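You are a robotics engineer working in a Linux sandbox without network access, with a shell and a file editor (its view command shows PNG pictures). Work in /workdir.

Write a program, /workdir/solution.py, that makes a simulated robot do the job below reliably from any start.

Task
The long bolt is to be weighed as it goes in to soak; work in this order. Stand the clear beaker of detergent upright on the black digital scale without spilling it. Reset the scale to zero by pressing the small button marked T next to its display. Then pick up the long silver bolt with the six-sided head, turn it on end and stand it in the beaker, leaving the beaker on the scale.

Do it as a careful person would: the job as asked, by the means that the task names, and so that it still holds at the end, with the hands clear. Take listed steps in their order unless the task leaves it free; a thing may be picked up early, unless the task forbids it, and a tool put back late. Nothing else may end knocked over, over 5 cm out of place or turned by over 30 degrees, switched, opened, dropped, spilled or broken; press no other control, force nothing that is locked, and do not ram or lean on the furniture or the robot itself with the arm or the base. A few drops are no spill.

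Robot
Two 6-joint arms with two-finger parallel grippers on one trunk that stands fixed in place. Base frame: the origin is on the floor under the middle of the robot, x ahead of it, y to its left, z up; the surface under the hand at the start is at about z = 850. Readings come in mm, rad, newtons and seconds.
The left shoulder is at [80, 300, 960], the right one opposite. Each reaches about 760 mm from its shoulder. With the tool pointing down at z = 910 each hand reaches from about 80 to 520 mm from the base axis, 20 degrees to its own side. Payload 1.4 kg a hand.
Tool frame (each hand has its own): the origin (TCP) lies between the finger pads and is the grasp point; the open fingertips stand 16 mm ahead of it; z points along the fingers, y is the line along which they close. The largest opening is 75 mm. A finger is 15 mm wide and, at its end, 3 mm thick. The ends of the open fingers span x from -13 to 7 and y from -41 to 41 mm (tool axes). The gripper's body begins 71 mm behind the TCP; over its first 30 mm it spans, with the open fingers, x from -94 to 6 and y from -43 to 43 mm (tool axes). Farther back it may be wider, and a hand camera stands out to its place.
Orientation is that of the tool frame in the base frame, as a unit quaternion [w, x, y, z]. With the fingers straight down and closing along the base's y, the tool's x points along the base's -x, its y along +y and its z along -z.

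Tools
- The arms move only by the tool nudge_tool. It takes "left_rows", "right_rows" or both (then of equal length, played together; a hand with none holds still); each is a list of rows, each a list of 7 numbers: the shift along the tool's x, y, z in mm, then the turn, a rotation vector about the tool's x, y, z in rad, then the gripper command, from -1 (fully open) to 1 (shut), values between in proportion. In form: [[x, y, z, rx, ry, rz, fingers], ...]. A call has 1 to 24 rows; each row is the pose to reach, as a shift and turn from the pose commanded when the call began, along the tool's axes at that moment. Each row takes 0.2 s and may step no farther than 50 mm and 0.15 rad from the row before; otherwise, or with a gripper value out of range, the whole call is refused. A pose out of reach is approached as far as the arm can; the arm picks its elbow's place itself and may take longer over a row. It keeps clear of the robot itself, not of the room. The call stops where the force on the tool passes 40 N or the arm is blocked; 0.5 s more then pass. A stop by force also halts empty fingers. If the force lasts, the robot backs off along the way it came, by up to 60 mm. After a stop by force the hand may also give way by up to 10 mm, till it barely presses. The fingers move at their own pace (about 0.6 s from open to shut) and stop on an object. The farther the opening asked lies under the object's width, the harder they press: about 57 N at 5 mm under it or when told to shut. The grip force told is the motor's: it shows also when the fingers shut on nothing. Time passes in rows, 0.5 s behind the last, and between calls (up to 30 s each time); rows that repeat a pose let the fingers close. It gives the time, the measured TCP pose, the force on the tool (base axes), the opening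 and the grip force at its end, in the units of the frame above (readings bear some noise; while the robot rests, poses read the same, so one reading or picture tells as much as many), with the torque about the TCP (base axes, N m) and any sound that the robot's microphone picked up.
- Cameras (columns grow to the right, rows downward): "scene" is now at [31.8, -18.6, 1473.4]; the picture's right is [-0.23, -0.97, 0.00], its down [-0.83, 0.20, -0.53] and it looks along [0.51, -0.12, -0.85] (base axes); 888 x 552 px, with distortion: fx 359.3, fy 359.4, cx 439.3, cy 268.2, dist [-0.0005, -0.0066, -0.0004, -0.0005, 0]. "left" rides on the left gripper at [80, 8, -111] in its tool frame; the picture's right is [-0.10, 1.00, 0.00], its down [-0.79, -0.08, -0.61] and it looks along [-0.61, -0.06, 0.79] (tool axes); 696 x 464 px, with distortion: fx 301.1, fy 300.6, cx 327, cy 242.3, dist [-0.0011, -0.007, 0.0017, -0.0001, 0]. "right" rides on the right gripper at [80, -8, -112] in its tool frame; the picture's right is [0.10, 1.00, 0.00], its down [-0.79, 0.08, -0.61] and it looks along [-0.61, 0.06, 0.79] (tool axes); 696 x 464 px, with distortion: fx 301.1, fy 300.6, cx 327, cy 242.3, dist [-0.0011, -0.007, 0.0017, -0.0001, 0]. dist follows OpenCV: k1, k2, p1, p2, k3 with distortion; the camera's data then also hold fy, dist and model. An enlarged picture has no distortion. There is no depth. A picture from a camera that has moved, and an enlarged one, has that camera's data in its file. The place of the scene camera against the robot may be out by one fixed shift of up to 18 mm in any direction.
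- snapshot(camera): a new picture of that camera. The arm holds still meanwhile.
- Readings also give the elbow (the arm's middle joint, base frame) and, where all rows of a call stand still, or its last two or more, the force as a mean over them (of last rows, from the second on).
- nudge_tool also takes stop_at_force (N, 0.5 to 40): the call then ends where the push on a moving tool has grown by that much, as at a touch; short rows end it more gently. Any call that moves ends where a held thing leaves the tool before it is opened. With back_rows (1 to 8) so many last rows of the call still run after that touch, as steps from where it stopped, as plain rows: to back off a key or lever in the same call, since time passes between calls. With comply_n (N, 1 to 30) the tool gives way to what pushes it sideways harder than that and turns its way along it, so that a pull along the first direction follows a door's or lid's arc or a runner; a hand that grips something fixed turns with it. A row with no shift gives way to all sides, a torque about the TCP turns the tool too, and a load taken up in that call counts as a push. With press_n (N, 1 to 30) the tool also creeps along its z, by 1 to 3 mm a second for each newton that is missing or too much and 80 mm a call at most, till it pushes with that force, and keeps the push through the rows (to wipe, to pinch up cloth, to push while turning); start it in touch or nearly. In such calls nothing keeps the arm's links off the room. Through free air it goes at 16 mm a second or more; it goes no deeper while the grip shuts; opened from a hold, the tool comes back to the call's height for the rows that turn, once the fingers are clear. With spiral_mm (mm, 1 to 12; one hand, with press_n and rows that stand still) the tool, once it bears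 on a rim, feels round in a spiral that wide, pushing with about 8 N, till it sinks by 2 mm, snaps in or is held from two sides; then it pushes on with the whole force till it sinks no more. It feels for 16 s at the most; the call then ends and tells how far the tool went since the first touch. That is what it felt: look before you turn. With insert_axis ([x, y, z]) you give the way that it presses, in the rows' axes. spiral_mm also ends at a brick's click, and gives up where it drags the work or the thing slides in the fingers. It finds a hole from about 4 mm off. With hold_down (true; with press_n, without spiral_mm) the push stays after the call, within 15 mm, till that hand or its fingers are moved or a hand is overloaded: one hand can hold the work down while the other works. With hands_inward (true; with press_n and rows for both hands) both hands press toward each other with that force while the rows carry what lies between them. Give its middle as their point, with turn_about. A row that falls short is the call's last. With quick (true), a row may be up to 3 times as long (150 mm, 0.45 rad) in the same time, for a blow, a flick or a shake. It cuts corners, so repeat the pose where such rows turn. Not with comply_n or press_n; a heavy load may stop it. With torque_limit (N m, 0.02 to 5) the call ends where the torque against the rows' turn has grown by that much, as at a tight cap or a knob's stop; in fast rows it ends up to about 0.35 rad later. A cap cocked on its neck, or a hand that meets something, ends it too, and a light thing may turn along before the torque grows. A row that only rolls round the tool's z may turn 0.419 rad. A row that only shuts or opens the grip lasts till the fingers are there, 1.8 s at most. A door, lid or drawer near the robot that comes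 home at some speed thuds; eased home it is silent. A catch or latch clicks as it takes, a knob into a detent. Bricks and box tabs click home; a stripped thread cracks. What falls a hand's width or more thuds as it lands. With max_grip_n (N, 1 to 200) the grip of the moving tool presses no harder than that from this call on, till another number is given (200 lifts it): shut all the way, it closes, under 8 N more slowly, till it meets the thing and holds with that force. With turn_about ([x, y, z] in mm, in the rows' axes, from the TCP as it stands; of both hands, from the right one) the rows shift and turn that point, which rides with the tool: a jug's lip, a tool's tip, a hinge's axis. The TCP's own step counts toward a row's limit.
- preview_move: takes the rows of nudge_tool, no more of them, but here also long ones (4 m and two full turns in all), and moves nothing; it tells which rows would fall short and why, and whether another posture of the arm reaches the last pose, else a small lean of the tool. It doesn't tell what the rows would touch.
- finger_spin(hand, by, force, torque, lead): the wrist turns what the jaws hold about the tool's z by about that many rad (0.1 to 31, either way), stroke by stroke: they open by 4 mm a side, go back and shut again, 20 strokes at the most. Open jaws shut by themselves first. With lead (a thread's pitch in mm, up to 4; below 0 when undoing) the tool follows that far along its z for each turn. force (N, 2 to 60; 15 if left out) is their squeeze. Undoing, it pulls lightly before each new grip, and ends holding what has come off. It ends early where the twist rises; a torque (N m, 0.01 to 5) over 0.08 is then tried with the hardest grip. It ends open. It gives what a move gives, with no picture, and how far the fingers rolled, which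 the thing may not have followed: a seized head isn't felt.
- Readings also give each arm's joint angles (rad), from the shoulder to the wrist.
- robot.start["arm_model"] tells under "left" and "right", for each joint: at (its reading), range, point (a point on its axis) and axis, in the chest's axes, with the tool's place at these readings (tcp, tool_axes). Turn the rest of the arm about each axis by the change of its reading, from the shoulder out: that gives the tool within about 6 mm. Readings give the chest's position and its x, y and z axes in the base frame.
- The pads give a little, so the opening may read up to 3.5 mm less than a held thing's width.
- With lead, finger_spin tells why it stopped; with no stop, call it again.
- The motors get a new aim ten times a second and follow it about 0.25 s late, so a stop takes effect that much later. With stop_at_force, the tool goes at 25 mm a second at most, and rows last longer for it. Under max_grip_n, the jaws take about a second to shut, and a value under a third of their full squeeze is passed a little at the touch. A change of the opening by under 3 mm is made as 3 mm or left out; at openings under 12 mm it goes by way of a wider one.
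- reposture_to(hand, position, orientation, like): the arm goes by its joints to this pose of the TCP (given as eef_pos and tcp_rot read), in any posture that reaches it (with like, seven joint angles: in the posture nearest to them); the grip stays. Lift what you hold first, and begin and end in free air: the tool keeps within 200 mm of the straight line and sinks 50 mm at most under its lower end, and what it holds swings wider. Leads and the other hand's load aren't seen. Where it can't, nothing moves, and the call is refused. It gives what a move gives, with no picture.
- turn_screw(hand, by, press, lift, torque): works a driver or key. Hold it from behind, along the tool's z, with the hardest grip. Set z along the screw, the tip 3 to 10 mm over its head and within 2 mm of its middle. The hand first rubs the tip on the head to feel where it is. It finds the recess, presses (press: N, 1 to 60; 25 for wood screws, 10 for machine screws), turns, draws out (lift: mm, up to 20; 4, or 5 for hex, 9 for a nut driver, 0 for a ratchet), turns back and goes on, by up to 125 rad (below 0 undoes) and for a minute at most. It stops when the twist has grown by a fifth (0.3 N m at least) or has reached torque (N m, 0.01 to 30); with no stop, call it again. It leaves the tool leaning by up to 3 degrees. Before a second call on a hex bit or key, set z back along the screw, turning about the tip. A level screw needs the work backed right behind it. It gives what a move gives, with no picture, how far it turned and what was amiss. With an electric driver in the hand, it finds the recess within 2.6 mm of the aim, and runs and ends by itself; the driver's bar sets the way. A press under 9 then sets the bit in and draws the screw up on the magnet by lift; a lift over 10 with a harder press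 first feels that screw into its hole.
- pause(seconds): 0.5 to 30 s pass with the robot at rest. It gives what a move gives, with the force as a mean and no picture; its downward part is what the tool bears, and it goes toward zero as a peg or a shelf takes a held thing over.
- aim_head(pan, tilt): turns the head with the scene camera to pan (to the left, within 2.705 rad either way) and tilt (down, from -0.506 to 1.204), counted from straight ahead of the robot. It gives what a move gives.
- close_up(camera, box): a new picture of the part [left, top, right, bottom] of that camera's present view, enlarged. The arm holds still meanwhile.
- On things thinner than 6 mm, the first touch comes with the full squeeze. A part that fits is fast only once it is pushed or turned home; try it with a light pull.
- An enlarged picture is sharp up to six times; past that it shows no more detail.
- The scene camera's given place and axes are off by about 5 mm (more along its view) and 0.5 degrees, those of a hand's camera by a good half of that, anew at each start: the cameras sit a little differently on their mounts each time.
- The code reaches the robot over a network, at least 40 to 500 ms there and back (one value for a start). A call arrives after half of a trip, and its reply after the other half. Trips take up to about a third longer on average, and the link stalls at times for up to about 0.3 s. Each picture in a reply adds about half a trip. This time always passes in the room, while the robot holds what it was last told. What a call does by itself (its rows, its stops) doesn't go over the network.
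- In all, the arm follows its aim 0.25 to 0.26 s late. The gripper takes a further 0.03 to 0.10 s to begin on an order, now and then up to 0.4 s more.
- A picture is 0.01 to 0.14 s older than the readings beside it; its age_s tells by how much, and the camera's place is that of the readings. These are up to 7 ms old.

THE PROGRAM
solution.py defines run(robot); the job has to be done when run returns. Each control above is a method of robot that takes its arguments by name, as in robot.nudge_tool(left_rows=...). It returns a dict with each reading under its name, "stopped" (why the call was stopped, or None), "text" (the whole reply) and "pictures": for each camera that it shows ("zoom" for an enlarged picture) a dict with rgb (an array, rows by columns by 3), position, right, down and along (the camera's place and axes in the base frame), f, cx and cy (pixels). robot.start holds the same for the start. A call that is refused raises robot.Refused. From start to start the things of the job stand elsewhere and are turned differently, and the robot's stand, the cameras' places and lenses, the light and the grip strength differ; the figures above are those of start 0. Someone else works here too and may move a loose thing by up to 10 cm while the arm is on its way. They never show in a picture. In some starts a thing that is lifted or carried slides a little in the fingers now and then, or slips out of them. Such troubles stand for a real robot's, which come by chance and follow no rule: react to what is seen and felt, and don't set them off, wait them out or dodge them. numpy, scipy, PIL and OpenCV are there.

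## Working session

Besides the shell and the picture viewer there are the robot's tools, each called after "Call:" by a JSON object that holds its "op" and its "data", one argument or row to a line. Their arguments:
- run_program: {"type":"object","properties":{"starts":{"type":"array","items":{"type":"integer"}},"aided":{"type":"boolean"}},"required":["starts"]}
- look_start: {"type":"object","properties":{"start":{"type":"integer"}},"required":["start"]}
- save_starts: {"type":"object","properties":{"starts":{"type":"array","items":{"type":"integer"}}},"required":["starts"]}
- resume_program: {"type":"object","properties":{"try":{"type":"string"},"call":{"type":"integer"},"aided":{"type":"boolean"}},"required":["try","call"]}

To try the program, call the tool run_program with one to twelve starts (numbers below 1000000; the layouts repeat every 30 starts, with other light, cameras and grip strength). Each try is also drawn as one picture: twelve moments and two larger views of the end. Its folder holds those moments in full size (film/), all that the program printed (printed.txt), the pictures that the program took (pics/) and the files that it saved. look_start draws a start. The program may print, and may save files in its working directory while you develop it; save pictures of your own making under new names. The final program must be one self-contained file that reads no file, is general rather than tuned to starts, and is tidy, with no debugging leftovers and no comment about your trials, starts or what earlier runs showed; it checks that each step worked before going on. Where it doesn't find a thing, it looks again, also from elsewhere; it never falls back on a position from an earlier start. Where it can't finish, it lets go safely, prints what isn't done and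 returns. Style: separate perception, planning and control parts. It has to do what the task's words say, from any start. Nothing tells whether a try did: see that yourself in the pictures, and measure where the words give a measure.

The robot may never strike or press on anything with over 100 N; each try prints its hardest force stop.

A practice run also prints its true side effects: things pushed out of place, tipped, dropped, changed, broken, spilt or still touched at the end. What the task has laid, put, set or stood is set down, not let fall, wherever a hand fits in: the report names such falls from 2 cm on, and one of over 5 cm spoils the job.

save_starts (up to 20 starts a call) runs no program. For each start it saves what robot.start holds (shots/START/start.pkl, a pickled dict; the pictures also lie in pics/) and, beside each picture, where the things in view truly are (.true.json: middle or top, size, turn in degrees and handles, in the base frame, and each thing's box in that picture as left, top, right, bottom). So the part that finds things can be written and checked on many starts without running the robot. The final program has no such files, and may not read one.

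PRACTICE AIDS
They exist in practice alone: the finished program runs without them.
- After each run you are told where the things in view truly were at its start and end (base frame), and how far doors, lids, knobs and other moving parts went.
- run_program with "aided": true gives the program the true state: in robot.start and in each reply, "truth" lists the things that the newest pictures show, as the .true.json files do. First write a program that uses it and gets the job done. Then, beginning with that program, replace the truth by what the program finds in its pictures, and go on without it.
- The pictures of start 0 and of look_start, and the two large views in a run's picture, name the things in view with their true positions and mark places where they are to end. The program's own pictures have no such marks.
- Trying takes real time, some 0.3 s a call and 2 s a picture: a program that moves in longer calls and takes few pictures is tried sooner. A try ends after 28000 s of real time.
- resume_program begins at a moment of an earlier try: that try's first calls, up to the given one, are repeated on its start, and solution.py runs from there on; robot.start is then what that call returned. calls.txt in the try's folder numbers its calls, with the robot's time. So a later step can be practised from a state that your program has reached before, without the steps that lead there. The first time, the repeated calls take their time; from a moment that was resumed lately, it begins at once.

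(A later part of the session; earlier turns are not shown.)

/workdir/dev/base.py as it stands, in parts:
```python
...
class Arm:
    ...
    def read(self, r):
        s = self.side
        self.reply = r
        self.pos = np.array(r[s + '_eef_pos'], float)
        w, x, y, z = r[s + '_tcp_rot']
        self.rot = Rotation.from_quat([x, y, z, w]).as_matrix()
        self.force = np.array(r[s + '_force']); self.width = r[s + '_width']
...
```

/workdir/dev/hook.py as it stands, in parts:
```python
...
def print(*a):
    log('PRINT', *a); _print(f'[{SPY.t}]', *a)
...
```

```bash
cd /workdir; cat src/e_arm.py; cat > dev/lint.py <<'E'
import ast,builtins,sys,re
src=open('/workdir/solution.py').read(); t=ast.parse(src)
top=set()
for n in t.body:
    if isinstance(n,(ast.FunctionDef,ast.ClassDef)): top.add(n.name)
    elif isinstance(n,ast.Assign):
        for x in ast.walk(n):
            if isinstance(x,ast.Name) and isinstance(x.ctx,ast.Store): top.add(x.id)
    elif isinstance(n,(ast.Import,ast.ImportFrom)):
        for a in n.names: top.add(a.asname or a.name)
used={x.id for x in ast.walk(t) if isinstance(x,ast.Name) and isinstance(x.ctx,ast.Load)}
print('unused top',top-used)
attrs={x.attr for x in ast.walk(t) if isinstance(x,ast.Attribute)}
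for c in t.body:
    if isinstance(c,ast.ClassDef):
        for f in c.body:
            if isinstance(f,ast.FunctionDef) and f.name not in attrs and not f.name.startswith('__'): print('unused method',c.name,f.name)
def check(f,outer):
    loc=set(outer)
    for x in ast.walk(f):
        if isinstance(x,ast.Name) and isinstance(x.ctx,ast.Store): loc.add(x.id)
        if isinstance(x,ast.arg): loc.add(x.arg)
        if isinstance(x,ast.FunctionDef): loc.add(x.name)
        if isinstance(x,ast.ExceptHandler) and x.name: loc.add(x.name)
    ld={x.id for x in ast.walk(f) if isinstance(x,ast.Name) and isinstance(x.ctx,ast.Load)}
    for n in ld-loc-set(dir(builtins)): print('undefined',f.name,n)
    for n in loc-set(outer)-ld-{'_','self',f.name}: print('unused local',f.name,n)
for n in t.body:
    if isinstance(n,ast.FunctionDef): check(n,top)
    if isinstance(n,ast.ClassDef):
        for f in n.body:
            if isinstance(f,ast.FunctionDef): check(f,top)
E
python dev/lint.py
```

```text
# ---------------------------------------------------------------------------------------------
# Control
# ---------------------------------------------------------------------------------------------

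ATTEMPTS = 12


class Trouble(Exception):
    """A step did not go as planned; the job looks again and carries on from what it sees."""


def need(thing, complaint):
    if thing is None or (isinstance(thing, (bool, np.bool_)) and not thing):
        raise Trouble(complaint)
    return thing


def zoom_box(view, points):
    """The part of a view, in its own proportions and at most six times smaller, round points."""
    pixels = np.clip(view.project(np.asarray(points)), 0, view.size)
    low, high = pixels.min(0), pixels.max(0)
    extent = view.size * np.clip(((high - low) / view.size).max(), 1 / 6, 1)
    corner = np.clip((low + high - extent) / 2, 0, view.size - extent)
    return [int(value) for value in (*corner, *(corner + extent))]


def square(middle, half):
    return middle + np.array([[1, 1, 0], [1, -1, 0], [-1, 1, 0], [-1, -1, 0]]) * half


class Arm:
    """One arm with its hand camera. Its joints are soft, so it is steered by its readings."""

    CREEP = 4.0

    def __init__(self, robot, side):
        self.robot, self.side = robot, side
        self.outward = 1 if side == 'left' else -1
        self.kin = Kinematics(robot.start['arm_model'][side],
                              np.array(robot.start['chest position']))
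        self.opening = FULL_OPENING
        self.mount_error = np.zeros(3)
        self._read(robot.start)
        self.lens = View.of(robot.start['pictures'][side])
        self.mount = Pose(self.reading.to_local(self.lens.pose.pos),
                          self.reading.rot.T @ self.lens.pose.rot)

    def _read(self, reply):
        w, x, y, z = reply[self.side + '_tcp_rot']
        self.reading = Pose(np.array(reply[self.side + '_eef_pos'], float),
                            Rotation.from_quat([x, y, z, w]).as_matrix())
        self.width = reply[self.side + '_width']
        self.squeeze = reply[self.side + '_grip_force']
        self.clicked = 'click' in reply.get('text', '')
        self.dropped = 'left the tool' in (reply.get('stopped') or '')

    @property
    def pose(self):
        return self.kin.actual(self.reading)

    def follow(self, path, **options):
        """Move the aim as a path leads on from the present pose."""
        start, *aims = [self.kin.reading(pose) for pose in (self.pose, *path)]
        fingers = 1 - 2 * self.opening / FULL_OPENING
        for leg in np.array_split(aims, (len(aims) + 15) // 16):
            rows = [[*map(float, start.to_local(aim.pos)),
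                     *map(float, rotvec(start.rot.T @ aim.rot)), fingers] for aim in leg]
            try:
                reply = self.robot.nudge_tool(**{self.side + '_rows': rows}, **options)
            except self.robot.Refused as refusal:
                raise Trouble(f'a move of the {self.side} arm was refused: {refusal}') from None
            self._read(reply)
            if reply['stopped']:
                raise Trouble(reply['stopped'])
            start = leg[-1]

    def shift(self, shift, step=15.0):
        self.follow(straight_path(self.pose, self.pose.shifted(shift), step))

    def move(self, goal, step=25.0, within=None):
        """Go straight to a pose; with within, correct until the readings are that close to it."""
        need(self.kin.slack(goal) > -0.06, f'a pose is out of reach of the {self.side} arm')
        self.follow(straight_path(self.pose, goal, step))
        if within:
            self.settle(goal, within)

    def settle(self, goal, within):
        for _ in range(6):
            if norm(goal.pos - self.pose.pos) < within:
                break
            self.follow(straight_path(self.pose, goal, 10.0))

    def travel(self, goal, floor=BENCH + 135, step=40.0, load=()):
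        """Go to a pose far off, over the top of everything on the bench."""
        need(self.kin.slack(goal) > -0.06, f'a pose is out of reach of the {self.side} arm')
        self.follow(arched_path(self.kin, self.pose, goal, floor, step, load))
        self.settle(goal, 6.0)

    def feel(self, goal, way=-UP, early=8.0, push=6.0, ease=False):
        """Creep on until something clicks or the hand stalls, push behind its aim, as is expected
        from early before goal on. With ease, take the push off again. Tells how far short of goal
        it ended."""
        lag, self.clicked = 0.0, False
        for _ in range(40):
            before = self.pose.pos
            ahead = (goal.pos - before) @ way
            if ahead < -16:
                break
            if self.clicked or lag > (push if ahead < early else 20):
                if ease:
                    self.shift(-0.8 * lag * way)
                return ahead
            self.shift(self.CREEP * way + 0.5 * (goal.pos - before - ahead * way))
            moved = (self.pose.pos - before) @ way
            lag = lag + self.CREEP - moved if moved < 0.45 * self.CREEP else 0.0
        raise Trouble(f'the {self.side} hand met nothing where it should have')

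    def park(self):
        yaw = self.outward * 0.35
        goal = Pose(self.kin.outpost(yaw, 340, BENCH + 300), attitude(yaw, 1.5))
        if norm(goal.pos - self.pose.pos) > 40:
            self.travel(goal)

    def grip(self, opening, force=200):
        self.opening = opening
        self.follow([self.pose] * 2, max_grip_n=force)

    def _placed(self, camera):
        """The pose that the hand camera really has when it is said to be at camera."""
        return Pose(self.pose.to_base(self.reading.to_local(camera.pos) + self.mount_error),
                    self.pose.rot @ self.reading.rot.T @ camera.rot)

    def look(self, points=None):
        """A picture of the hand camera, enlarged round points if they are given."""
        if points is None:
            picture = self.robot.snapshot(camera=self.side)['pictures'][self.side]
        else:
            camera = Pose(self.reading.to_base(self.mount.pos), self.reading.rot @ self.mount.rot)
            box = zoom_box(replace(self.lens, pose=self._placed(camera)), points)
            picture = self.robot.close_up(camera=self.side, box=box)['pictures']['zoom']
        view = View.of(picture)
        return replace(view, pose=self._placed(view.pose))

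    def calibrate_camera(self):
        """With the hand parked, its open fingertips show against the wall."""
        frame = self.pose.to_base([[5, 55, 30], [5, -55, 30], [-15, 55, 0], [-15, -55, 0]])
        error = find_mount_error(self.look(frame), self.pose)
        if error is not None:
            self.mount_error += error

    def calibrate_joints(self, scale, mat_heading, aside):
        """Face the scale and learn from the mat and the display where the hand really is."""
        post = self.kin.outpost(self.kin.azimuth(scale.display) + aside, 425, BENCH + 155)
        yaw = bearing(scale.display - post)
        self.travel(Pose(post, attitude(yaw, 0.35)))
        view = self.look()
        levelling = level_camera(view, view.pose.pos + 140 * heading(yaw), 170, mat_heading,
                                 np.radians(7.5), 14)
        if levelling is None:
            return False
        swing, rise = levelling
        tcp = view.pose.pos + rise * UP + swing @ (self.pose.pos - view.pose.pos)
        self.kin.calibrate(self.reading, Pose(tcp, swing @ self.pose.rot))
        seen = find_scale(self.look(square(scale.display, 110)), scale.display, blurred=True)
        if seen is None or norm(seen.button - scale.button) > 55:
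            return False
        self.kin.trim += level(scale.button - seen.button)
        return True


class Head:
    """The scene camera. Where it does not find a thing, it turns and looks again."""

    AIMS = [(0.0, 0.9), (0.4, 0.95), (-0.4, 0.95), (0.0, 1.15), (0.0, 0.65)]

    def __init__(self, robot):
        self.robot = robot
        self.skew, self.rise = np.eye(3), 0.0
        self.aimed = self.lens = self.mat_heading = None

    def _placed(self, view):
        return replace(view, pose=Pose(view.pose.pos + self.rise * UP, view.pose.rot @ self.skew))

    def aim(self, pan, tilt):
        if self.aimed != (pan, tilt):
            self.robot.aim_head(pan=pan, tilt=tilt)
            self.aimed = (pan, tilt)
            self.lens = View.of(self.robot.snapshot(camera='scene')['pictures']['scene'])

    def look(self, points):
        box = zoom_box(self._placed(self.lens), points)
        picture = self.robot.close_up(camera='scene', box=box)['pictures']['zoom']
        return self._placed(View.of(picture))

    def overview(self):
        x0, x1, y0, y1 = WORK_AREA
        return self.look(list(itertools.product((x0 + 40, x1), (y0 + 40, y1 - 40), (BENCH,))))

    def _search(self, attempt, name):
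        for aim in self.AIMS:
            self.aim(*aim)
            found = attempt()
            if found is not None:
                return found
        raise Trouble(f'{name} is not to be seen')

    def calibrate(self):
        def attempt():
            middle = np.array([500.0, 0.0, BENCH])
            view = self.look(square(middle, 150))
            self.mat_heading = find_mat_heading(view, middle)
            if self.mat_heading is None:
                return None
            levelling = level_camera(view, middle, 160, self.mat_heading, np.radians(2), 30)
            return levelling and (view.pose.rot, *levelling)

        axes, swing, rise = self._search(attempt, 'the mat')
        self.skew, self.rise = self.skew @ axes.T @ swing @ axes, self.rise + rise

    def see_scale(self, display, before=None):
        """The scale whose display lies about there, and whether it reads zero. If its button is
        where it was before, that alone places it, whatever stands before its display."""
        view = self.look(square(display, 95))
        button = before and find_t_mark(view, before.button, before.right)
        if button is not None and norm(button - before.button) < 6:
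            scale = Scale(before.display + button - before.button, button, before.right)
        else:
            scale = find_scale(view, display)
        return scale and replace(scale, zero=reads_zero(view, scale))

    def locate_scale(self, before=None):
        def attempt():
            scale = before and self.see_scale(before.display, before)
            if scale is None:
                rough = [display for display, _ in display_outlines(
                    Patch.of_work_area(self.overview(), BENCH + SCALE_HEIGHT, 0.8))]
                scale = next(filter(None, map(self.see_scale, rough[:5])), None)
            return scale

        return self._search(attempt, 'the scale')

    def hidden(self, point, beaker):
        """Whether the beaker stands in the line of sight to a point."""
        sight = np.linspace(point, self.lens.pose.pos, 150) - beaker
        return bool(np.any((np.linalg.norm(sight[:, :2], axis=1) < BEAKER_RADIUS + 8)
                           & (sight[:, 2] < BEAKER_HEIGHT + 8)))

    def locate_beaker(self, scale):
        def attempt():
            overview = self.overview()
            for foot in search_beakers(overview):
                guess = Pose(scale.supported(overview, foot), np.eye(3))
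                view = self.look(square(guess.pos + 20 * UP, 85))
                upright = fit_beaker(view, guess, 24 * np.eye(3)[:2])
                beaker = upright and fit_lean(view, upright)
                if beaker is not None:
                    return beaker
            return None

        return self._search(attempt, 'a standing beaker')

    def locate_bolt(self, scale):
        def attempt():
            patch = Patch.of_work_area(self.overview(), BENCH + BOLT_AXIS_HEIGHT, 1.5)
            for middle, axis in search_bolts(patch):
                bolt = fit_bolt(self.look(square(middle, 100)), middle, axis, scale)
                if bolt is not None:
                    return bolt
            return None

        return self._search(attempt, 'the bolt')

    def bare_mat(self, bolt):
        """Points of the mat that are free but for the bolt, ready for distance queries."""
        view = self.look(square(np.array([420.0, 0.0, BENCH]), [170, 370, 0]))
        studs = view.on_level(find_studs(view, [420.0, 0.0], [170, 400]), BENCH)
        return cKDTree(np.vstack([studs, np.linspace(bolt.head, bolt.tip, 6)]))
unused top {'run'}
```

Call:
{"op": "run_program", "data": {
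  "starts": [912,906,926,928,929,927,901,913,902,915,919,923]
}}

```text
start 912: the program ran to its end; ended at 229 s after 187 calls; force stops 0; side effects: none; picture: runs/032_start912/film.png
truly, at the start (base frame, mm): cup of bath detergent middle [563.0, 130.0, 897.0], turned 94.0 degrees; small digital scale pan top [728.0, -80.0, 868.0], turned -90.0 degrees; small digital scale tare button middle [624.0, -135.0, 869.0], slid to -0.0 (shut 0.0, open 2.0); long hex bolt middle [524.0, -101.0, 856.0], turned -123.0 degrees; face gear middle [555.0, -410.0, 857.0], turned -90.0 degrees; scorched armature middle [470.0, -600.0, 871.0], turned -90.0 degrees; crank gear in the case middle [714.0, 356.0, 917.0], turned to -0.0 degrees (shut 0.0, open 360.0); grease brush middle [395.0, -620.0, 858.0], turned -90.0 degrees; new armature middle [545.0, -600.0, 871.0], turned -90.0 degrees; hammer gear case middle [770.0, 256.0, 894.0], turned -67.0 degrees; hammer plug middle [687.0, 516.0, 866.0], turned -60.0 degrees; small digital scale middle [710.0, -80.0, 859.0], turned -90.0 degrees; hammer armature middle [796.0, 409.0, 893.0], turned to -0.0 degrees (shut 0.0, open 360.0); fuse test key middle [671.0, -656.0, 880.0], slid to -0.0 (shut 0.0, open 2.0)
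truly, at the end (base frame, mm): cup of bath detergent middle [714.0, -79.0, 915.0], turned 69.0 degrees; small digital scale pan top [728.0, -80.0, 868.0], turned -90.0 degrees; small digital scale tare button middle [624.0, -135.0, 869.0], slid to -0.0 (shut 0.0, open 2.0); long hex bolt middle [719.0, -73.0, 934.0], turned -157.0 degrees; face gear middle [555.0, -410.0, 857.0], turned -90.0 degrees; scorched armature middle [470.0, -600.0, 871.0], turned -90.0 degrees; grease brush middle [395.0, -620.0, 858.0], turned -90.0 degrees; new armature middle [545.0, -600.0, 871.0], turned -90.0 degrees; crank gear in the case middle [714.0, 356.0, 917.0], turned to -0.0 degrees (shut 0.0, open 360.0); ball bearing started in its seat middle [675.0, -450.0, 872.0], slid to 0.0 (shut 0.0, open 6.0); motor end shield middle [675.0, -450.0, 860.0], turned -90.0 degrees; hammer plug middle [687.0, 516.0, 866.0], turned -60.0 degrees
truly, parts that move: small digital scale tare button slides from 0 (shut) to 2 (open) mm: -0 at the start, -0 to 0.7 on the way, -0 at the end; crank gear in the case turns from 0 (shut) to 360 (open) degrees: -0 at the start, -0 to -0 on the way, -0 at the end; hammer armature turns from 0 (shut) to 360 (open) degrees: -0 at the start, -0 to -0 on the way, -0 at the end; fuse test key slides from 0 (shut) to 2 (open) mm: -0 at the start, -0 to -0 on the way, -0 at the end; press ram slides from 0 (shut) to 32 (open) mm: 0 at the start, 0 to 0 on the way, 0 at the end; ball bearing started in its seat slides from 0 (shut) to 6 (open) mm: 0 at the start, 0 to 0 on the way, 0 at the end; bit case lid turns from 0 (shut) to 170 (open) degrees: -0 at the start, -0 to -0 on the way, -0 at the end; press lever turns from 0 (shut) to 140 (open) degrees: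 -0 at the start, -0 to -0 on the way, -0 at the end
Looking again: the bolt is no longer where it was.

start 906: the program ran to its end; ended at 178 s after 133 calls; force stops 0; side effects: none; picture: runs/032_start906/film.png
truly, at the start (base frame, mm): cup of bath detergent middle [414.0, 158.0, 897.0], turned 79.0 degrees; small digital scale pan top [678.0, 20.0, 868.0], turned -90.0 degrees; small digital scale tare button middle [574.0, -35.0, 869.0], slid to -0.0 (shut 0.0, open 2.0); long hex bolt middle [468.0, -81.0, 856.0], turned 105.0 degrees; face gear middle [505.0, -310.0, 857.0], turned -90.0 degrees; scorched armature middle [420.0, -500.0, 871.0], turned -90.0 degrees; new armature middle [495.0, -500.0, 871.0], turned -90.0 degrees; ball bearing started in its seat middle [625.0, -350.0, 872.0], slid to 0.0 (shut 0.0, open 6.0); motor end shield middle [625.0, -350.0, 860.0], turned -90.0 degrees; grease brush middle [345.0, -520.0, 858.0], turned -90.0 degrees; crank gear in the case middle [664.0, 456.0, 917.0], turned to -0.0 degrees (shut 0.0, open 360.0); hammer gear case middle [720.0, 356.0, 894.0], turned -67.0 degrees; fuse test key middle [621.0, -556.0, 880.0], slid to -0.0 (shut 0.0, open 2.0); small digital scale middle [660.0, 20.0, 859.0], turned -90.0 degrees; hammer plug middle [637.0, 616.0, 866.0], turned -60.0 degrees; hammer armature middle [746.0, 509.0, 893.0], turned to -0.0 degrees (shut 0.0, open 360.0)
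truly, at the end (base frame, mm): cup of bath detergent middle [676.0, 11.0, 915.0], turned 76.0 degrees; small digital scale pan top [678.0, 20.0, 868.0], turned -90.0 degrees; small digital scale tare button middle [574.0, -35.0, 869.0], slid to -0.0 (shut 0.0, open 2.0); long hex bolt middle [671.0, 11.0, 927.0], turned 36.0 degrees; scorched armature middle [420.0, -500.0, 871.0], turned -90.0 degrees; new armature middle [495.0, -500.0, 871.0], turned -90.0 degrees; grease brush middle [345.0, -520.0, 858.0], turned -90.0 degrees; face gear middle [505.0, -310.0, 857.0], turned -90.0 degrees; crank gear in the case middle [664.0, 456.0, 917.0], turned to -0.0 degrees (shut 0.0, open 360.0); ball bearing started in its seat middle [625.0, -350.0, 872.0], slid to 0.0 (shut 0.0, open 6.0); fuse test key middle [621.0, -556.0, 880.0], slid to -0.0 (shut 0.0, open 2.0); motor end shield middle [625.0, -350.0, 860.0], turned -90.0 degrees; hammer gear case middle [720.0, 356.0, 894.0], turned -67.0 degrees; cartridge fuse middle [610.0, -639.0, 855.0], turned -90.0 degrees; hammer plug middle [637.0, 616.0, 866.0], turned -60.0 degrees; press ram middle [790.0, -270.0, 1042.0], slid to 0.0 (shut 0.0, open 32.0)
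truly, parts that move: small digital scale tare button slides from 0 (shut) to 2 (open) mm: -0 at the start, -0 to 0.9 on the way, -0 at the end; ball bearing started in its seat slides from 0 (shut) to 6 (open) mm: 0 at the start, 0 to 0 on the way, 0 at the end; crank gear in the case turns from 0 (shut) to 360 (open) degrees: -0 at the start, -0 to -0 on the way, -0 at the end; fuse test key slides from 0 (shut) to 2 (open) mm: -0 at the start, -0 to -0 on the way, -0 at the end; hammer armature turns from 0 (shut) to 360 (open) degrees: -0 at the start, -0 to -0 on the way, -0 at the end; armature tester switch turns from -9 (shut) to 9 (open) degrees: -9 at the start, -9 to -9 on the way, -9 at the end; press ram slides from 0 (shut) to 32 (open) mm: 0 at the start, 0 to 0 on the way, 0 at the end; bit case lid turns from 0 (shut) to 170 (open) degrees: -0 at the start, -0 to -0 on the way, -0 at the end

start 926: the program ran to its end; ended at 213 s after 161 calls; force stops 0; side effects: none; picture: runs/032_start926/film.png
truly, at the start (base frame, mm): cup of bath detergent middle [468.0, 228.0, 897.0], turned -163.0 degrees; small digital scale pan top [678.0, -30.0, 868.0], turned -90.0 degrees; small digital scale tare button middle [574.0, -85.0, 869.0], slid to -0.0 (shut 0.0, open 2.0); long hex bolt middle [445.0, -108.0, 856.0], turned 153.0 degrees; face gear middle [505.0, -360.0, 857.0], turned -90.0 degrees; ball bearing started in its seat middle [625.0, -400.0, 872.0], slid to 0.0 (shut 0.0, open 6.0); motor end shield middle [625.0, -400.0, 860.0], turned -90.0 degrees; scorched armature middle [420.0, -550.0, 871.0], turned -90.0 degrees; new armature middle [495.0, -550.0, 871.0], turned -90.0 degrees; grease brush middle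 [345.0, -570.0, 858.0], turned -90.0 degrees; crank gear in the case middle [664.0, 406.0, 917.0], turned to -0.0 degrees (shut 0.0, open 360.0); small digital scale middle [660.0, -30.0, 859.0], turned -90.0 degrees; hammer gear case middle [720.0, 306.0, 894.0], turned -67.0 degrees; hammer plug middle [637.0, 566.0, 866.0], turned -60.0 degrees; press ram middle [790.0, -320.0, 1042.0], slid to 0.0 (shut 0.0, open 32.0); armature tester switch middle [729.0, -594.0, 885.0], turned to -9.0 degrees (shut -9.0, open 9.0)
truly, at the end (base frame, mm): cup of bath detergent middle [686.0, -29.0, 915.0], turned -172.0 degrees; small digital scale pan top [678.0, -30.0, 868.0], turned -90.0 degrees; small digital scale tare button middle [574.0, -85.0, 869.0], slid to -0.0 (shut 0.0, open 2.0); long hex bolt middle [689.0, -28.0, 927.0], turned -149.0 degrees; scorched armature middle [420.0, -550.0, 871.0], turned -90.0 degrees; face gear middle [505.0, -360.0, 857.0], turned -90.0 degrees; new armature middle [495.0, -550.0, 871.0], turned -90.0 degrees; grease brush middle [345.0, -570.0, 858.0], turned -90.0 degrees; crank gear in the case middle [664.0, 406.0, 917.0], turned to -0.0 degrees (shut 0.0, open 360.0); ball bearing started in its seat middle [625.0, -400.0, 872.0], slid to 0.0 (shut 0.0, open 6.0); motor end shield middle [625.0, -400.0, 860.0], turned -90.0 degrees; hammer plug middle [637.0, 566.0, 866.0], turned -60.0 degrees; fuse test key middle [621.0, -606.0, 880.0], slid to -0.0 (shut 0.0, open 2.0); hammer gear case middle [720.0, 306.0, 894.0], turned -67.0 degrees; press ram middle [790.0, -320.0, 1042.0], slid to 0.0 (shut 0.0, open 32.0); hammer armature middle [746.0, 459.0, 893.0], turned to -0.0 degrees (shut 0.0, open 360.0)
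truly, parts that move: small digital scale tare button slides from 0 (shut) to 2 (open) mm: -0 at the start, -0 to 1.3 on the way, -0 at the end; ball bearing started in its seat slides from 0 (shut) to 6 (open) mm: 0 at the start, 0 to 0 on the way, 0 at the end; crank gear in the case turns from 0 (shut) to 360 (open) degrees: -0 at the start, -0 to -0 on the way, -0 at the end; press ram slides from 0 (shut) to 32 (open) mm: 0 at the start, 0 to 0 on the way, 0 at the end; armature tester switch turns from -9 (shut) to 9 (open) degrees: -9 at the start, -9 to -9 on the way, -9 at the end; hammer armature turns from 0 (shut) to 360 (open) degrees: -0 at the start, -0 to -0 on the way, -0 at the end; fuse test key slides from 0 (shut) to 2 (open) mm: -0 at the start, -0 to -0 on the way, -0 at the end; press lever turns from 0 (shut) to 140 (open) degrees: -0 at the start, -0 to -0 on the way, -0 at the end
Looking again: the bolt is no longer where it was.

start 928: the program ran to its end; ended at 168 s after 136 calls; force stops 0; side effects: none; picture: runs/032_start928/film.png
truly, at the start (base frame, mm): cup of bath detergent middle [419.0, 128.0, 897.0], turned -93.0 degrees; small digital scale pan top [678.0, -30.0, 868.0], turned -90.0 degrees; small digital scale tare button middle [574.0, -85.0, 869.0], slid to -0.0 (shut 0.0, open 2.0); long hex bolt middle [382.0, -62.0, 856.0], turned 175.0 degrees; face gear middle [505.0, -360.0, 857.0], turned -90.0 degrees; ball bearing started in its seat middle [625.0, -400.0, 872.0], slid to 0.0 (shut 0.0, open 6.0); motor end shield middle [625.0, -400.0, 860.0], turned -90.0 degrees; scorched armature middle [420.0, -550.0, 871.0], turned -90.0 degrees; new armature middle [495.0, -550.0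, 871.0], turned -90.0 degrees; grease brush middle [345.0, -570.0, 858.0], turned -90.0 degrees; crank gear in the case middle [664.0, 406.0, 917.0], turned to -0.0 degrees (shut 0.0, open 360.0); hammer gear case middle [720.0, 306.0, 894.0], turned -67.0 degrees; hammer plug middle [637.0, 566.0, 866.0], turned -60.0 degrees; fuse test key middle [621.0, -606.0, 880.0], slid to -0.0 (shut 0.0, open 2.0); small digital scale middle [660.0, -30.0, 859.0], turned -90.0 degrees; hammer armature middle [746.0, 459.0, 893.0], turned to -0.0 degrees (shut 0.0, open 360.0)
truly, at the end (base frame, mm): cup of bath detergent middle [682.0, -27.0, 915.0], turned -119.0 degrees; small digital scale pan top [678.0, -30.0, 868.0], turned -90.0 degrees; small digital scale tare button middle [574.0, -85.0, 869.0], slid to -0.0 (shut 0.0, open 2.0); long hex bolt middle [695.0, -18.0, 933.0], turned -140.0 degrees; scorched armature middle [420.0, -550.0, 871.0], turned -90.0 degrees; face gear middle [505.0, -360.0, 857.0], turned -90.0 degrees; grease brush middle [345.0, -570.0, 858.0], turned -90.0 degrees; new armature middle [495.0, -550.0, 871.0], turned -90.0 degrees; crank gear in the case middle [664.0, 406.0, 917.0], turned to -0.0 degrees (shut 0.0, open 360.0); ball bearing started in its seat middle [625.0, -400.0, 872.0], slid to 0.0 (shut 0.0, open 6.0); motor end shield middle [625.0, -400.0, 860.0], turned -90.0 degrees; fuse test key middle [621.0, -606.0, 880.0], slid to -0.0 (shut 0.0, open 2.0); hammer plug middle [637.0, 566.0, 866.0], turned -60.0 degrees; hammer gear case middle [720.0, 306.0, 894.0], turned -67.0 degrees; press ram middle [790.0, -320.0, 1042.0], slid to 0.0 (shut 0.0, open 32.0)
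truly, parts that move: small digital scale tare button slides from 0 (shut) to 2 (open) mm: -0 at the start, -0 to 0.2 on the way, -0 at the end; ball bearing started in its seat slides from 0 (shut) to 6 (open) mm: 0 at the start, 0 to 0 on the way, 0 at the end; crank gear in the case turns from 0 (shut) to 360 (open) degrees: -0 at the start, -0 to -0 on the way, -0 at the end; fuse test key slides from 0 (shut) to 2 (open) mm: -0 at the start, -0 to -0 on the way, -0 at the end; hammer armature turns from 0 (shut) to 360 (open) degrees: -0 at the start, -0 to -0 on the way, -0 at the end; press ram slides from 0 (shut) to 32 (open) mm: 0 at the start, 0 to 0 on the way, 0 at the end; armature tester switch turns from -9 (shut) to 9 (open) degrees: -9 at the start, -9 to -9 on the way, -9 at the end; bit case lid turns from 0 (shut) to 170 (open) degrees: -0 at the start, -0 to -0 on the way, -0 at the end

start 929: the program ran to its end; ended at 178 s after 154 calls; force stops 0; side effects: none; picture: runs/032_start929/film.png
truly, at the start (base frame, mm): cup of bath detergent middle [489.0, 94.0, 897.0], turned 66.0 degrees; small digital scale pan top [678.0, -30.0, 868.0], turned -90.0 degrees; small digital scale tare button middle [574.0, -85.0, 869.0], slid to -0.0 (shut 0.0, open 2.0); long hex bolt middle [387.0, -74.0, 856.0], turned 137.0 degrees; face gear middle [505.0, -360.0, 857.0], turned -90.0 degrees; motor end shield middle [625.0, -400.0, 860.0], turned -90.0 degrees; scorched armature middle [420.0, -550.0, 871.0], turned -90.0 degrees; new armature middle [495.0, -550.0, 871.0], turned -90.0 degrees; grease brush middle [345.0, -570.0, 858.0], turned -90.0 degrees; hammer gear case middle [720.0, 306.0, 894.0], turned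 -67.0 degrees; hammer plug middle [637.0, 566.0, 866.0], turned -60.0 degrees; small digital scale middle [660.0, -30.0, 859.0], turned -90.0 degrees; hammer armature middle [746.0, 459.0, 893.0], turned to -0.0 degrees (shut 0.0, open 360.0); press ram middle [790.0, -320.0, 1042.0], slid to 0.0 (shut 0.0, open 32.0); armature tester switch middle [729.0, -594.0, 885.0], turned to -9.0 degrees (shut -9.0, open 9.0); flange screw middle [842.0, 344.0, 856.0], turned 94.0 degrees
truly, at the end (base frame, mm): cup of bath detergent middle [674.0, -30.0, 915.0], turned 41.0 degrees; small digital scale pan top [678.0, -30.0, 868.0], turned -90.0 degrees; small digital scale tare button middle [574.0, -85.0, 869.0], slid to -0.0 (shut 0.0, open 2.0); long hex bolt middle [677.0, -29.0, 934.0], turned -143.0 degrees; scorched armature middle [420.0, -550.0, 871.0], turned -90.0 degrees; face gear middle [505.0, -360.0, 857.0], turned -90.0 degrees; new armature middle [495.0, -550.0, 871.0], turned -90.0 degrees; grease brush middle [345.0, -570.0, 858.0], turned -90.0 degrees; crank gear in the case middle [664.0, 406.0, 917.0], turned to -0.0 degrees (shut 0.0, open 360.0); ball bearing started in its seat middle [625.0, -400.0, 872.0], slid to 0.0 (shut 0.0, open 6.0); motor end shield middle [625.0, -400.0, 860.0], turned -90.0 degrees; hammer plug middle [637.0, 566.0, 866.0], turned -60.0 degrees; fuse test key middle [621.0, -606.0, 880.0], slid to -0.0 (shut 0.0, open 2.0); hammer gear case middle [720.0, 306.0, 894.0], turned -67.0 degrees; press ram middle [790.0, -320.0, 1042.0], slid to 0.0 (shut 0.0, open 32.0); hammer armature middle [746.0, 459.0, 893.0], turned to -0.0 degrees (shut 0.0, open 360.0)
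truly, parts that move: small digital scale tare button slides from 0 (shut) to 2 (open) mm: -0 at the start, -0 to 0.3 on the way, -0 at the end; hammer armature turns from 0 (shut) to 360 (open) degrees: -0 at the start, -0 to -0 on the way, -0 at the end; press ram slides from 0 (shut) to 32 (open) mm: 0 at the start, 0 to 0 on the way, 0 at the end; armature tester switch turns from -9 (shut) to 9 (open) degrees: -9 at the start, -9 to -9 on the way, -9 at the end; ball bearing started in its seat slides from 0 (shut) to 6 (open) mm: 0 at the start, 0 to 0 on the way, 0 at the end; crank gear in the case turns from 0 (shut) to 360 (open) degrees: -0 at the start, -0 to -0 on the way, -0 at the end; fuse test key slides from 0 (shut) to 2 (open) mm: -0 at the start, -0 to -0 on the way, -0 at the end; press lever turns from 0 (shut) to 140 (open) degrees: -0 at the start, -0 to -0 on the way, -0 at the end
Looking again: the beaker has slid down in the fingers.

start 927: the program ran to its end; ended at 233 s after 202 calls; force stops 0; side effects: none; picture: runs/032_start927/film.png
truly, at the start (base frame, mm): cup of bath detergent middle [450.0, 244.0, 897.0], turned -51.0 degrees; small digital scale pan top [728.0, 20.0, 868.0], turned -90.0 degrees; small digital scale tare button middle [624.0, -35.0, 869.0], slid to -0.0 (shut 0.0, open 2.0); long hex bolt middle [394.0, -123.0, 856.0], turned 174.0 degrees; face gear middle [555.0, -310.0, 857.0], turned -90.0 degrees; scorched armature middle [470.0, -500.0, 871.0], turned -90.0 degrees; grease brush middle [395.0, -520.0, 858.0], turned -90.0 degrees; new armature middle [545.0, -500.0, 871.0], turned -90.0 degrees; ball bearing started in its seat middle [675.0, -350.0, 872.0], slid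 to 0.0 (shut 0.0, open 6.0); motor end shield middle [675.0, -350.0, 860.0], turned -90.0 degrees; fuse test key middle [671.0, -556.0, 880.0], slid to -0.0 (shut 0.0, open 2.0); cartridge fuse middle [660.0, -639.0, 855.0], turned -90.0 degrees; crank gear in the case middle [714.0, 456.0, 917.0], turned to -0.0 degrees (shut 0.0, open 360.0); cartridge fuse middle [690.0, -639.0, 855.0], turned -90.0 degrees
truly, at the end (base frame, mm): cup of bath detergent middle [713.0, 24.0, 915.0], turned -66.0 degrees; small digital scale pan top [728.0, 20.0, 868.0], turned -90.0 degrees; small digital scale tare button middle [624.0, -35.0, 869.0], slid to -0.0 (shut 0.0, open 2.0); long hex bolt middle [708.0, 20.0, 926.0], turned 25.0 degrees; scorched armature middle [470.0, -500.0, 871.0], turned -90.0 degrees; grease brush middle [395.0, -520.0, 858.0], turned -90.0 degrees; new armature middle [545.0, -500.0, 871.0], turned -90.0 degrees; face gear middle [555.0, -310.0, 857.0], turned -90.0 degrees; crank gear in the case middle [714.0, 456.0, 917.0], turned to -0.0 degrees (shut 0.0, open 360.0); ball bearing started in its seat middle [675.0, -350.0, 872.0], slid to 0.0 (shut 0.0, open 6.0); motor end shield middle [675.0, -350.0, 860.0], turned -90.0 degrees; fuse test key middle [671.0, -556.0, 880.0], slid to -0.0 (shut 0.0, open 2.0)
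truly, parts that move: small digital scale tare button slides from 0 (shut) to 2 (open) mm: -0 at the start, -0 to 0.6 on the way, -0 at the end; ball bearing started in its seat slides from 0 (shut) to 6 (open) mm: 0 at the start, 0 to 0 on the way, 0 at the end; fuse test key slides from 0 (shut) to 2 (open) mm: -0 at the start, -0 to -0 on the way, -0 at the end; crank gear in the case turns from 0 (shut) to 360 (open) degrees: -0 at the start, -0 to -0 on the way, -0 at the end; press ram slides from 0 (shut) to 32 (open) mm: 0 at the start, 0 to 0 on the way, 0 at the end; armature tester switch turns from -9 (shut) to 9 (open) degrees: -9 at the start, -9 to -9 on the way, -9 at the end; vice jaw slides from 0 (shut) to 80 (open) mm: 0 at the start, 0 to 0 on the way, 0 at the end; hammer armature turns from 0 (shut) to 360 (open) degrees: -0 at the start, -0 to -0 on the way, -0 at the end
Looking again: the bolt is no longer where it was.

start 901: the program ran to its end; ended at 195 s after 125 calls; force stops 0; side effects: none; picture: runs/032_start901/film.png
truly, at the start (base frame, mm): cup of bath detergent middle [527.0, 228.0, 897.0], turned 176.0 degrees; small digital scale pan top [678.0, -30.0, 868.0], turned -90.0 degrees; small digital scale tare button middle [574.0, -85.0, 869.0], slid to -0.0 (shut 0.0, open 2.0); long hex bolt middle [412.0, -204.0, 856.0], turned -163.0 degrees; face gear middle [505.0, -360.0, 857.0], turned -90.0 degrees; motor end shield middle [625.0, -400.0, 860.0], turned -90.0 degrees; scorched armature middle [420.0, -550.0, 871.0], turned -90.0 degrees; new armature middle [495.0, -550.0, 871.0], turned -90.0 degrees; grease brush middle [345.0, -570.0, 858.0], turned -90.0 degrees; crank gear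 in the case middle [664.0, 406.0, 917.0], turned to -0.0 degrees (shut 0.0, open 360.0); small digital scale middle [660.0, -30.0, 859.0], turned -90.0 degrees; fuse test key middle [621.0, -606.0, 880.0], slid to -0.0 (shut 0.0, open 2.0); hammer gear case middle [720.0, 306.0, 894.0], turned -67.0 degrees; press ram middle [790.0, -320.0, 1042.0], slid to 0.0 (shut 0.0, open 32.0); hammer plug middle [637.0, 566.0, 866.0], turned -60.0 degrees; armature tester switch middle [729.0, -594.0, 885.0], turned to -9.0 degrees (shut -9.0, open 9.0)
truly, at the end (base frame, mm): cup of bath detergent middle [676.0, -33.0, 915.0], turned 157.0 degrees; small digital scale pan top [678.0, -30.0, 868.0], turned -90.0 degrees; small digital scale tare button middle [574.0, -85.0, 869.0], slid to -0.0 (shut 0.0, open 2.0); long hex bolt middle [674.0, -14.0, 933.0], turned -102.0 degrees; scorched armature middle [420.0, -550.0, 871.0], turned -90.0 degrees; face gear middle [505.0, -360.0, 857.0], turned -90.0 degrees; grease brush middle [345.0, -570.0, 858.0], turned -90.0 degrees; new armature middle [495.0, -550.0, 871.0], turned -90.0 degrees; crank gear in the case middle [664.0, 406.0, 917.0], turned to -0.0 degrees (shut 0.0, open 360.0); ball bearing started in its seat middle [625.0, -400.0, 872.0], slid to 0.0 (shut 0.0, open 6.0); motor end shield middle [625.0, -400.0, 860.0], turned -90.0 degrees; fuse test key middle [621.0, -606.0, 880.0], slid to -0.0 (shut 0.0, open 2.0); hammer plug middle [637.0, 566.0, 866.0], turned -60.0 degrees; hammer gear case middle [720.0, 306.0, 894.0], turned -67.0 degrees; press ram middle [790.0, -320.0, 1042.0], slid to 0.0 (shut 0.0, open 32.0)
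truly, parts that move: small digital scale tare button slides from 0 (shut) to 2 (open) mm: -0 at the start, -0 to 1.1 on the way, -0 at the end; crank gear in the case turns from 0 (shut) to 360 (open) degrees: -0 at the start, -0 to -0 on the way, -0 at the end; fuse test key slides from 0 (shut) to 2 (open) mm: -0 at the start, -0 to -0 on the way, -0 at the end; press ram slides from 0 (shut) to 32 (open) mm: 0 at the start, 0 to 0 on the way, 0 at the end; armature tester switch turns from -9 (shut) to 9 (open) degrees: -9 at the start, -9 to -9 on the way, -9 at the end; hammer armature turns from 0 (shut) to 360 (open) degrees: -0 at the start, -0 to -0 on the way, -0 at the end; ball bearing started in its seat slides from 0 (shut) to 6 (open) mm: 0 at the start, 0 to 0 on the way, 0 at the end; bit case lid turns from 0 (shut) to 170 (open) degrees: -0 at the start, -0 to -0 on the way, -0 at the end

start 913: the program ran to its end; ended at 193 s after 159 calls; force stops 0; side effects: none; picture: runs/032_start913/film.png
truly, at the start (base frame, mm): cup of bath detergent middle [508.0, 208.0, 897.0], turned -72.0 degrees; small digital scale pan top [778.0, -30.0, 868.0], turned -90.0 degrees; small digital scale tare button middle [674.0, -85.0, 869.0], slid to -0.0 (shut 0.0, open 2.0); long hex bolt middle [468.0, -219.0, 856.0], turned 96.0 degrees; face gear middle [605.0, -360.0, 857.0], turned -90.0 degrees; scorched armature middle [520.0, -550.0, 871.0], turned -90.0 degrees; grease brush middle [445.0, -570.0, 858.0], turned -90.0 degrees; new armature middle [595.0, -550.0, 871.0], turned -90.0 degrees; ball bearing started in its seat middle [725.0, -400.0, 872.0], slid to 0.0 (shut 0.0, open 6.0); motor end shield middle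 [725.0, -400.0, 860.0], turned -90.0 degrees; fuse test key middle [721.0, -606.0, 880.0], slid to -0.0 (shut 0.0, open 2.0)
truly, at the end (base frame, mm): cup of bath detergent middle [741.0, -43.0, 915.0], turned -101.0 degrees; small digital scale pan top [778.0, -30.0, 868.0], turned -90.0 degrees; small digital scale tare button middle [674.0, -85.0, 869.0], slid to -0.0 (shut 0.0, open 2.0); long hex bolt middle [733.0, -44.0, 927.0], turned 31.0 degrees; grease brush middle [445.0, -570.0, 858.0], turned -90.0 degrees; scorched armature middle [520.0, -550.0, 871.0], turned -90.0 degrees; face gear middle [605.0, -360.0, 857.0], turned -90.0 degrees; new armature middle [595.0, -550.0, 871.0], turned -90.0 degrees; ball bearing started in its seat middle [725.0, -400.0, 872.0], slid to 0.0 (shut 0.0, open 6.0); crank gear in the case middle [764.0, 406.0, 917.0], turned to -0.0 degrees (shut 0.0, open 360.0)
truly, parts that move: small digital scale tare button slides from 0 (shut) to 2 (open) mm: -0 at the start, -0 to 0.6 on the way, -0 at the end; ball bearing started in its seat slides from 0 (shut) to 6 (open) mm: 0 at the start, 0 to 0 on the way, 0 at the end; fuse test key slides from 0 (shut) to 2 (open) mm: -0 at the start, -0 to -0 on the way, -0 at the end; crank gear in the case turns from 0 (shut) to 360 (open) degrees: -0 at the start, -0 to -0 on the way, -0 at the end; press ram slides from 0 (shut) to 32 (open) mm: 0 at the start, 0 to 0 on the way, 0 at the end; hammer armature turns from 0 (shut) to 360 (open) degrees: -0 at the start, -0 to -0 on the way, -0 at the end; bit case lid turns from 0 (shut) to 170 (open) degrees: -0 at the start, -0 to -0 on the way, -0 at the end; press lever turns from 0 (shut) to 140 (open) degrees: -0 at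 the start, -0 to -0 on the way, -0 at the end

start 902: the program ran to its end; ended at 163 s after 134 calls; force stops 0; side effects: none; picture: runs/032_start902/film.png
truly, at the start (base frame, mm): cup of bath detergent middle [531.0, 222.0, 897.0], turned 86.0 degrees; small digital scale pan top [678.0, -30.0, 868.0], turned -90.0 degrees; small digital scale tare button middle [574.0, -85.0, 869.0], slid to -0.0 (shut 0.0, open 2.0); long hex bolt middle [478.0, -194.0, 856.0], turned 156.0 degrees; face gear middle [505.0, -360.0, 857.0], turned -90.0 degrees; ball bearing started in its seat middle [625.0, -400.0, 872.0], slid to 0.0 (shut 0.0, open 6.0); motor end shield middle [625.0, -400.0, 860.0], turned -90.0 degrees; scorched armature middle [420.0, -550.0, 871.0], turned -90.0 degrees; new armature middle [495.0, -550.0, 871.0], turned -90.0 degrees; grease brush middle [345.0, -570.0, 858.0], turned -90.0 degrees; hammer gear case middle [720.0, 306.0, 894.0], turned -67.0 degrees; hammer plug middle [637.0, 566.0, 866.0], turned -60.0 degrees; fuse test key middle [621.0, -606.0, 880.0], slid to -0.0 (shut 0.0, open 2.0); small digital scale middle [660.0, -30.0, 859.0], turned -90.0 degrees; hammer armature middle [746.0, 459.0, 893.0], turned to -0.0 degrees (shut 0.0, open 360.0); press ram middle [790.0, -320.0, 1042.0], slid to 0.0 (shut 0.0, open 32.0)
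truly, at the end (base frame, mm): cup of bath detergent middle [674.0, -45.0, 915.0], turned 74.0 degrees; small digital scale pan top [678.0, -30.0, 868.0], turned -90.0 degrees; small digital scale tare button middle [574.0, -85.0, 869.0], slid to -0.0 (shut 0.0, open 2.0); long hex bolt middle [676.0, -37.0, 928.0], turned -150.0 degrees; scorched armature middle [420.0, -550.0, 871.0], turned -90.0 degrees; face gear middle [505.0, -360.0, 857.0], turned -90.0 degrees; grease brush middle [345.0, -570.0, 858.0], turned -90.0 degrees; new armature middle [495.0, -550.0, 871.0], turned -90.0 degrees; crank gear in the case middle [664.0, 406.0, 917.0], turned to -0.0 degrees (shut 0.0, open 360.0); ball bearing started in its seat middle [625.0, -400.0, 872.0], slid to 0.0 (shut 0.0, open 6.0); motor end shield middle [625.0, -400.0, 860.0], turned -90.0 degrees; hammer plug middle [637.0, 566.0, 866.0], turned -60.0 degrees; hammer gear case middle [720.0, 306.0, 894.0], turned -67.0 degrees; fuse test key middle [621.0, -606.0, 880.0], slid to -0.0 (shut 0.0, open 2.0); hammer armature middle [746.0, 459.0, 893.0], turned to -0.0 degrees (shut 0.0, open 360.0); press ram middle [790.0, -320.0, 1042.0], slid to 0.0 (shut 0.0, open 32.0)
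truly, parts that move: small digital scale tare button slides from 0 (shut) to 2 (open) mm: -0 at the start, -0 to 0.6 on the way, -0 at the end; ball bearing started in its seat slides from 0 (shut) to 6 (open) mm: 0 at the start, 0 to 0 on the way, 0 at the end; fuse test key slides from 0 (shut) to 2 (open) mm: -0 at the start, -0 to -0 on the way, -0 at the end; hammer armature turns from 0 (shut) to 360 (open) degrees: -0 at the start, -0 to -0 on the way, -0 at the end; press ram slides from 0 (shut) to 32 (open) mm: 0 at the start, 0 to 0 on the way, 0 at the end; armature tester switch turns from -9 (shut) to 9 (open) degrees: -9 at the start, -9 to -9 on the way, -9 at the end; crank gear in the case turns from 0 (shut) to 360 (open) degrees: -0 at the start, -0 to -0 on the way, -0 at the end; bit case lid turns from 0 (shut) to 170 (open) degrees: -0 at the start, -0 to -0 on the way, -0 at the end

start 915: the program ran to its end; ended at 194 s after 142 calls; force stops 0; side effects: none; picture: runs/032_start915/film.png
truly, at the start (base frame, mm): cup of bath detergent middle [546.0, 142.0, 897.0], turned -85.0 degrees; small digital scale pan top [678.0, -130.0, 868.0], turned -90.0 degrees; small digital scale tare button middle [574.0, -185.0, 869.0], slid to -0.0 (shut 0.0, open 2.0); long hex bolt middle [401.0, -137.0, 856.0], turned 112.0 degrees; face gear middle [505.0, -460.0, 857.0], turned -90.0 degrees; crank gear in the case middle [664.0, 306.0, 917.0], turned to -0.0 degrees (shut 0.0, open 360.0); hammer plug middle [637.0, 466.0, 866.0], turned -60.0 degrees; ball bearing started in its seat middle [625.0, -500.0, 872.0], slid to 0.0 (shut 0.0, open 6.0); motor end shield middle [625.0, -500.0, 860.0], turned -90.0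 degrees; hammer gear case middle [720.0, 206.0, 894.0], turned -67.0 degrees; small digital scale middle [660.0, -130.0, 859.0], turned -90.0 degrees; hammer armature middle [746.0, 359.0, 893.0], turned to -0.0 degrees (shut 0.0, open 360.0); grease brush middle [345.0, -670.0, 858.0], turned -90.0 degrees; hammer cord middle [680.0, 626.0, 862.0]; press ram middle [790.0, -420.0, 1042.0], slid to 0.0 (shut 0.0, open 32.0); flange screw middle [842.0, 244.0, 856.0], turned 94.0 degrees
truly, at the end (base frame, mm): cup of bath detergent middle [680.0, -125.0, 915.0], turned -113.0 degrees; small digital scale pan top [678.0, -130.0, 868.0], turned -90.0 degrees; small digital scale tare button middle [574.0, -185.0, 869.0], slid to -0.0 (shut 0.0, open 2.0); long hex bolt middle [674.0, -130.0, 927.0], turned 27.0 degrees; face gear middle [505.0, -460.0, 857.0], turned -90.0 degrees; scorched armature middle [420.0, -650.0, 871.0], turned -90.0 degrees; crank gear in the case middle [664.0, 306.0, 917.0], turned to -0.0 degrees (shut 0.0, open 360.0); new armature middle [495.0, -650.0, 871.0], turned -90.0 degrees; ball bearing started in its seat middle [625.0, -500.0, 872.0], slid to 0.0 (shut 0.0, open 6.0); hammer plug middle [637.0, 466.0, 866.0], turned -60.0 degrees; grease brush middle [345.0, -670.0, 858.0], turned -90.0 degrees; motor end shield middle [625.0, -500.0, 860.0], turned -90.0 degrees; press ram middle [790.0, -420.0, 1042.0], slid to 0.0 (shut 0.0, open 32.0); hammer gear case middle [720.0, 206.0, 894.0], turned -67.0 degrees; hammer armature middle [746.0, 359.0, 893.0], turned to -0.0 degrees (shut 0.0, open 360.0)
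truly, parts that move: small digital scale tare button slides from 0 (shut) to 2 (open) mm: -0 at the start, -0 to 1.3 on the way, -0 at the end; crank gear in the case turns from 0 (shut) to 360 (open) degrees: -0 at the start, -0 to -0 on the way, -0 at the end; ball bearing started in its seat slides from 0 (shut) to 6 (open) mm: 0 at the start, 0 to 0 on the way, 0 at the end; hammer armature turns from 0 (shut) to 360 (open) degrees: -0 at the start, -0 to -0 on the way, -0 at the end; press ram slides from 0 (shut) to 32 (open) mm: 0 at the start, 0 to 0 on the way, 0 at the end; bit case lid turns from 0 (shut) to 170 (open) degrees: -0 at the start, -0 to -0 on the way, -0 at the end; press lever turns from 0 (shut) to 140 (open) degrees: -0 at the start, -0 to -0 on the way, -0 at the end

start 919: the program ran to its end; ended at 150 s after 133 calls; force stops 0; side effects: none; picture: runs/032_start919/film.png
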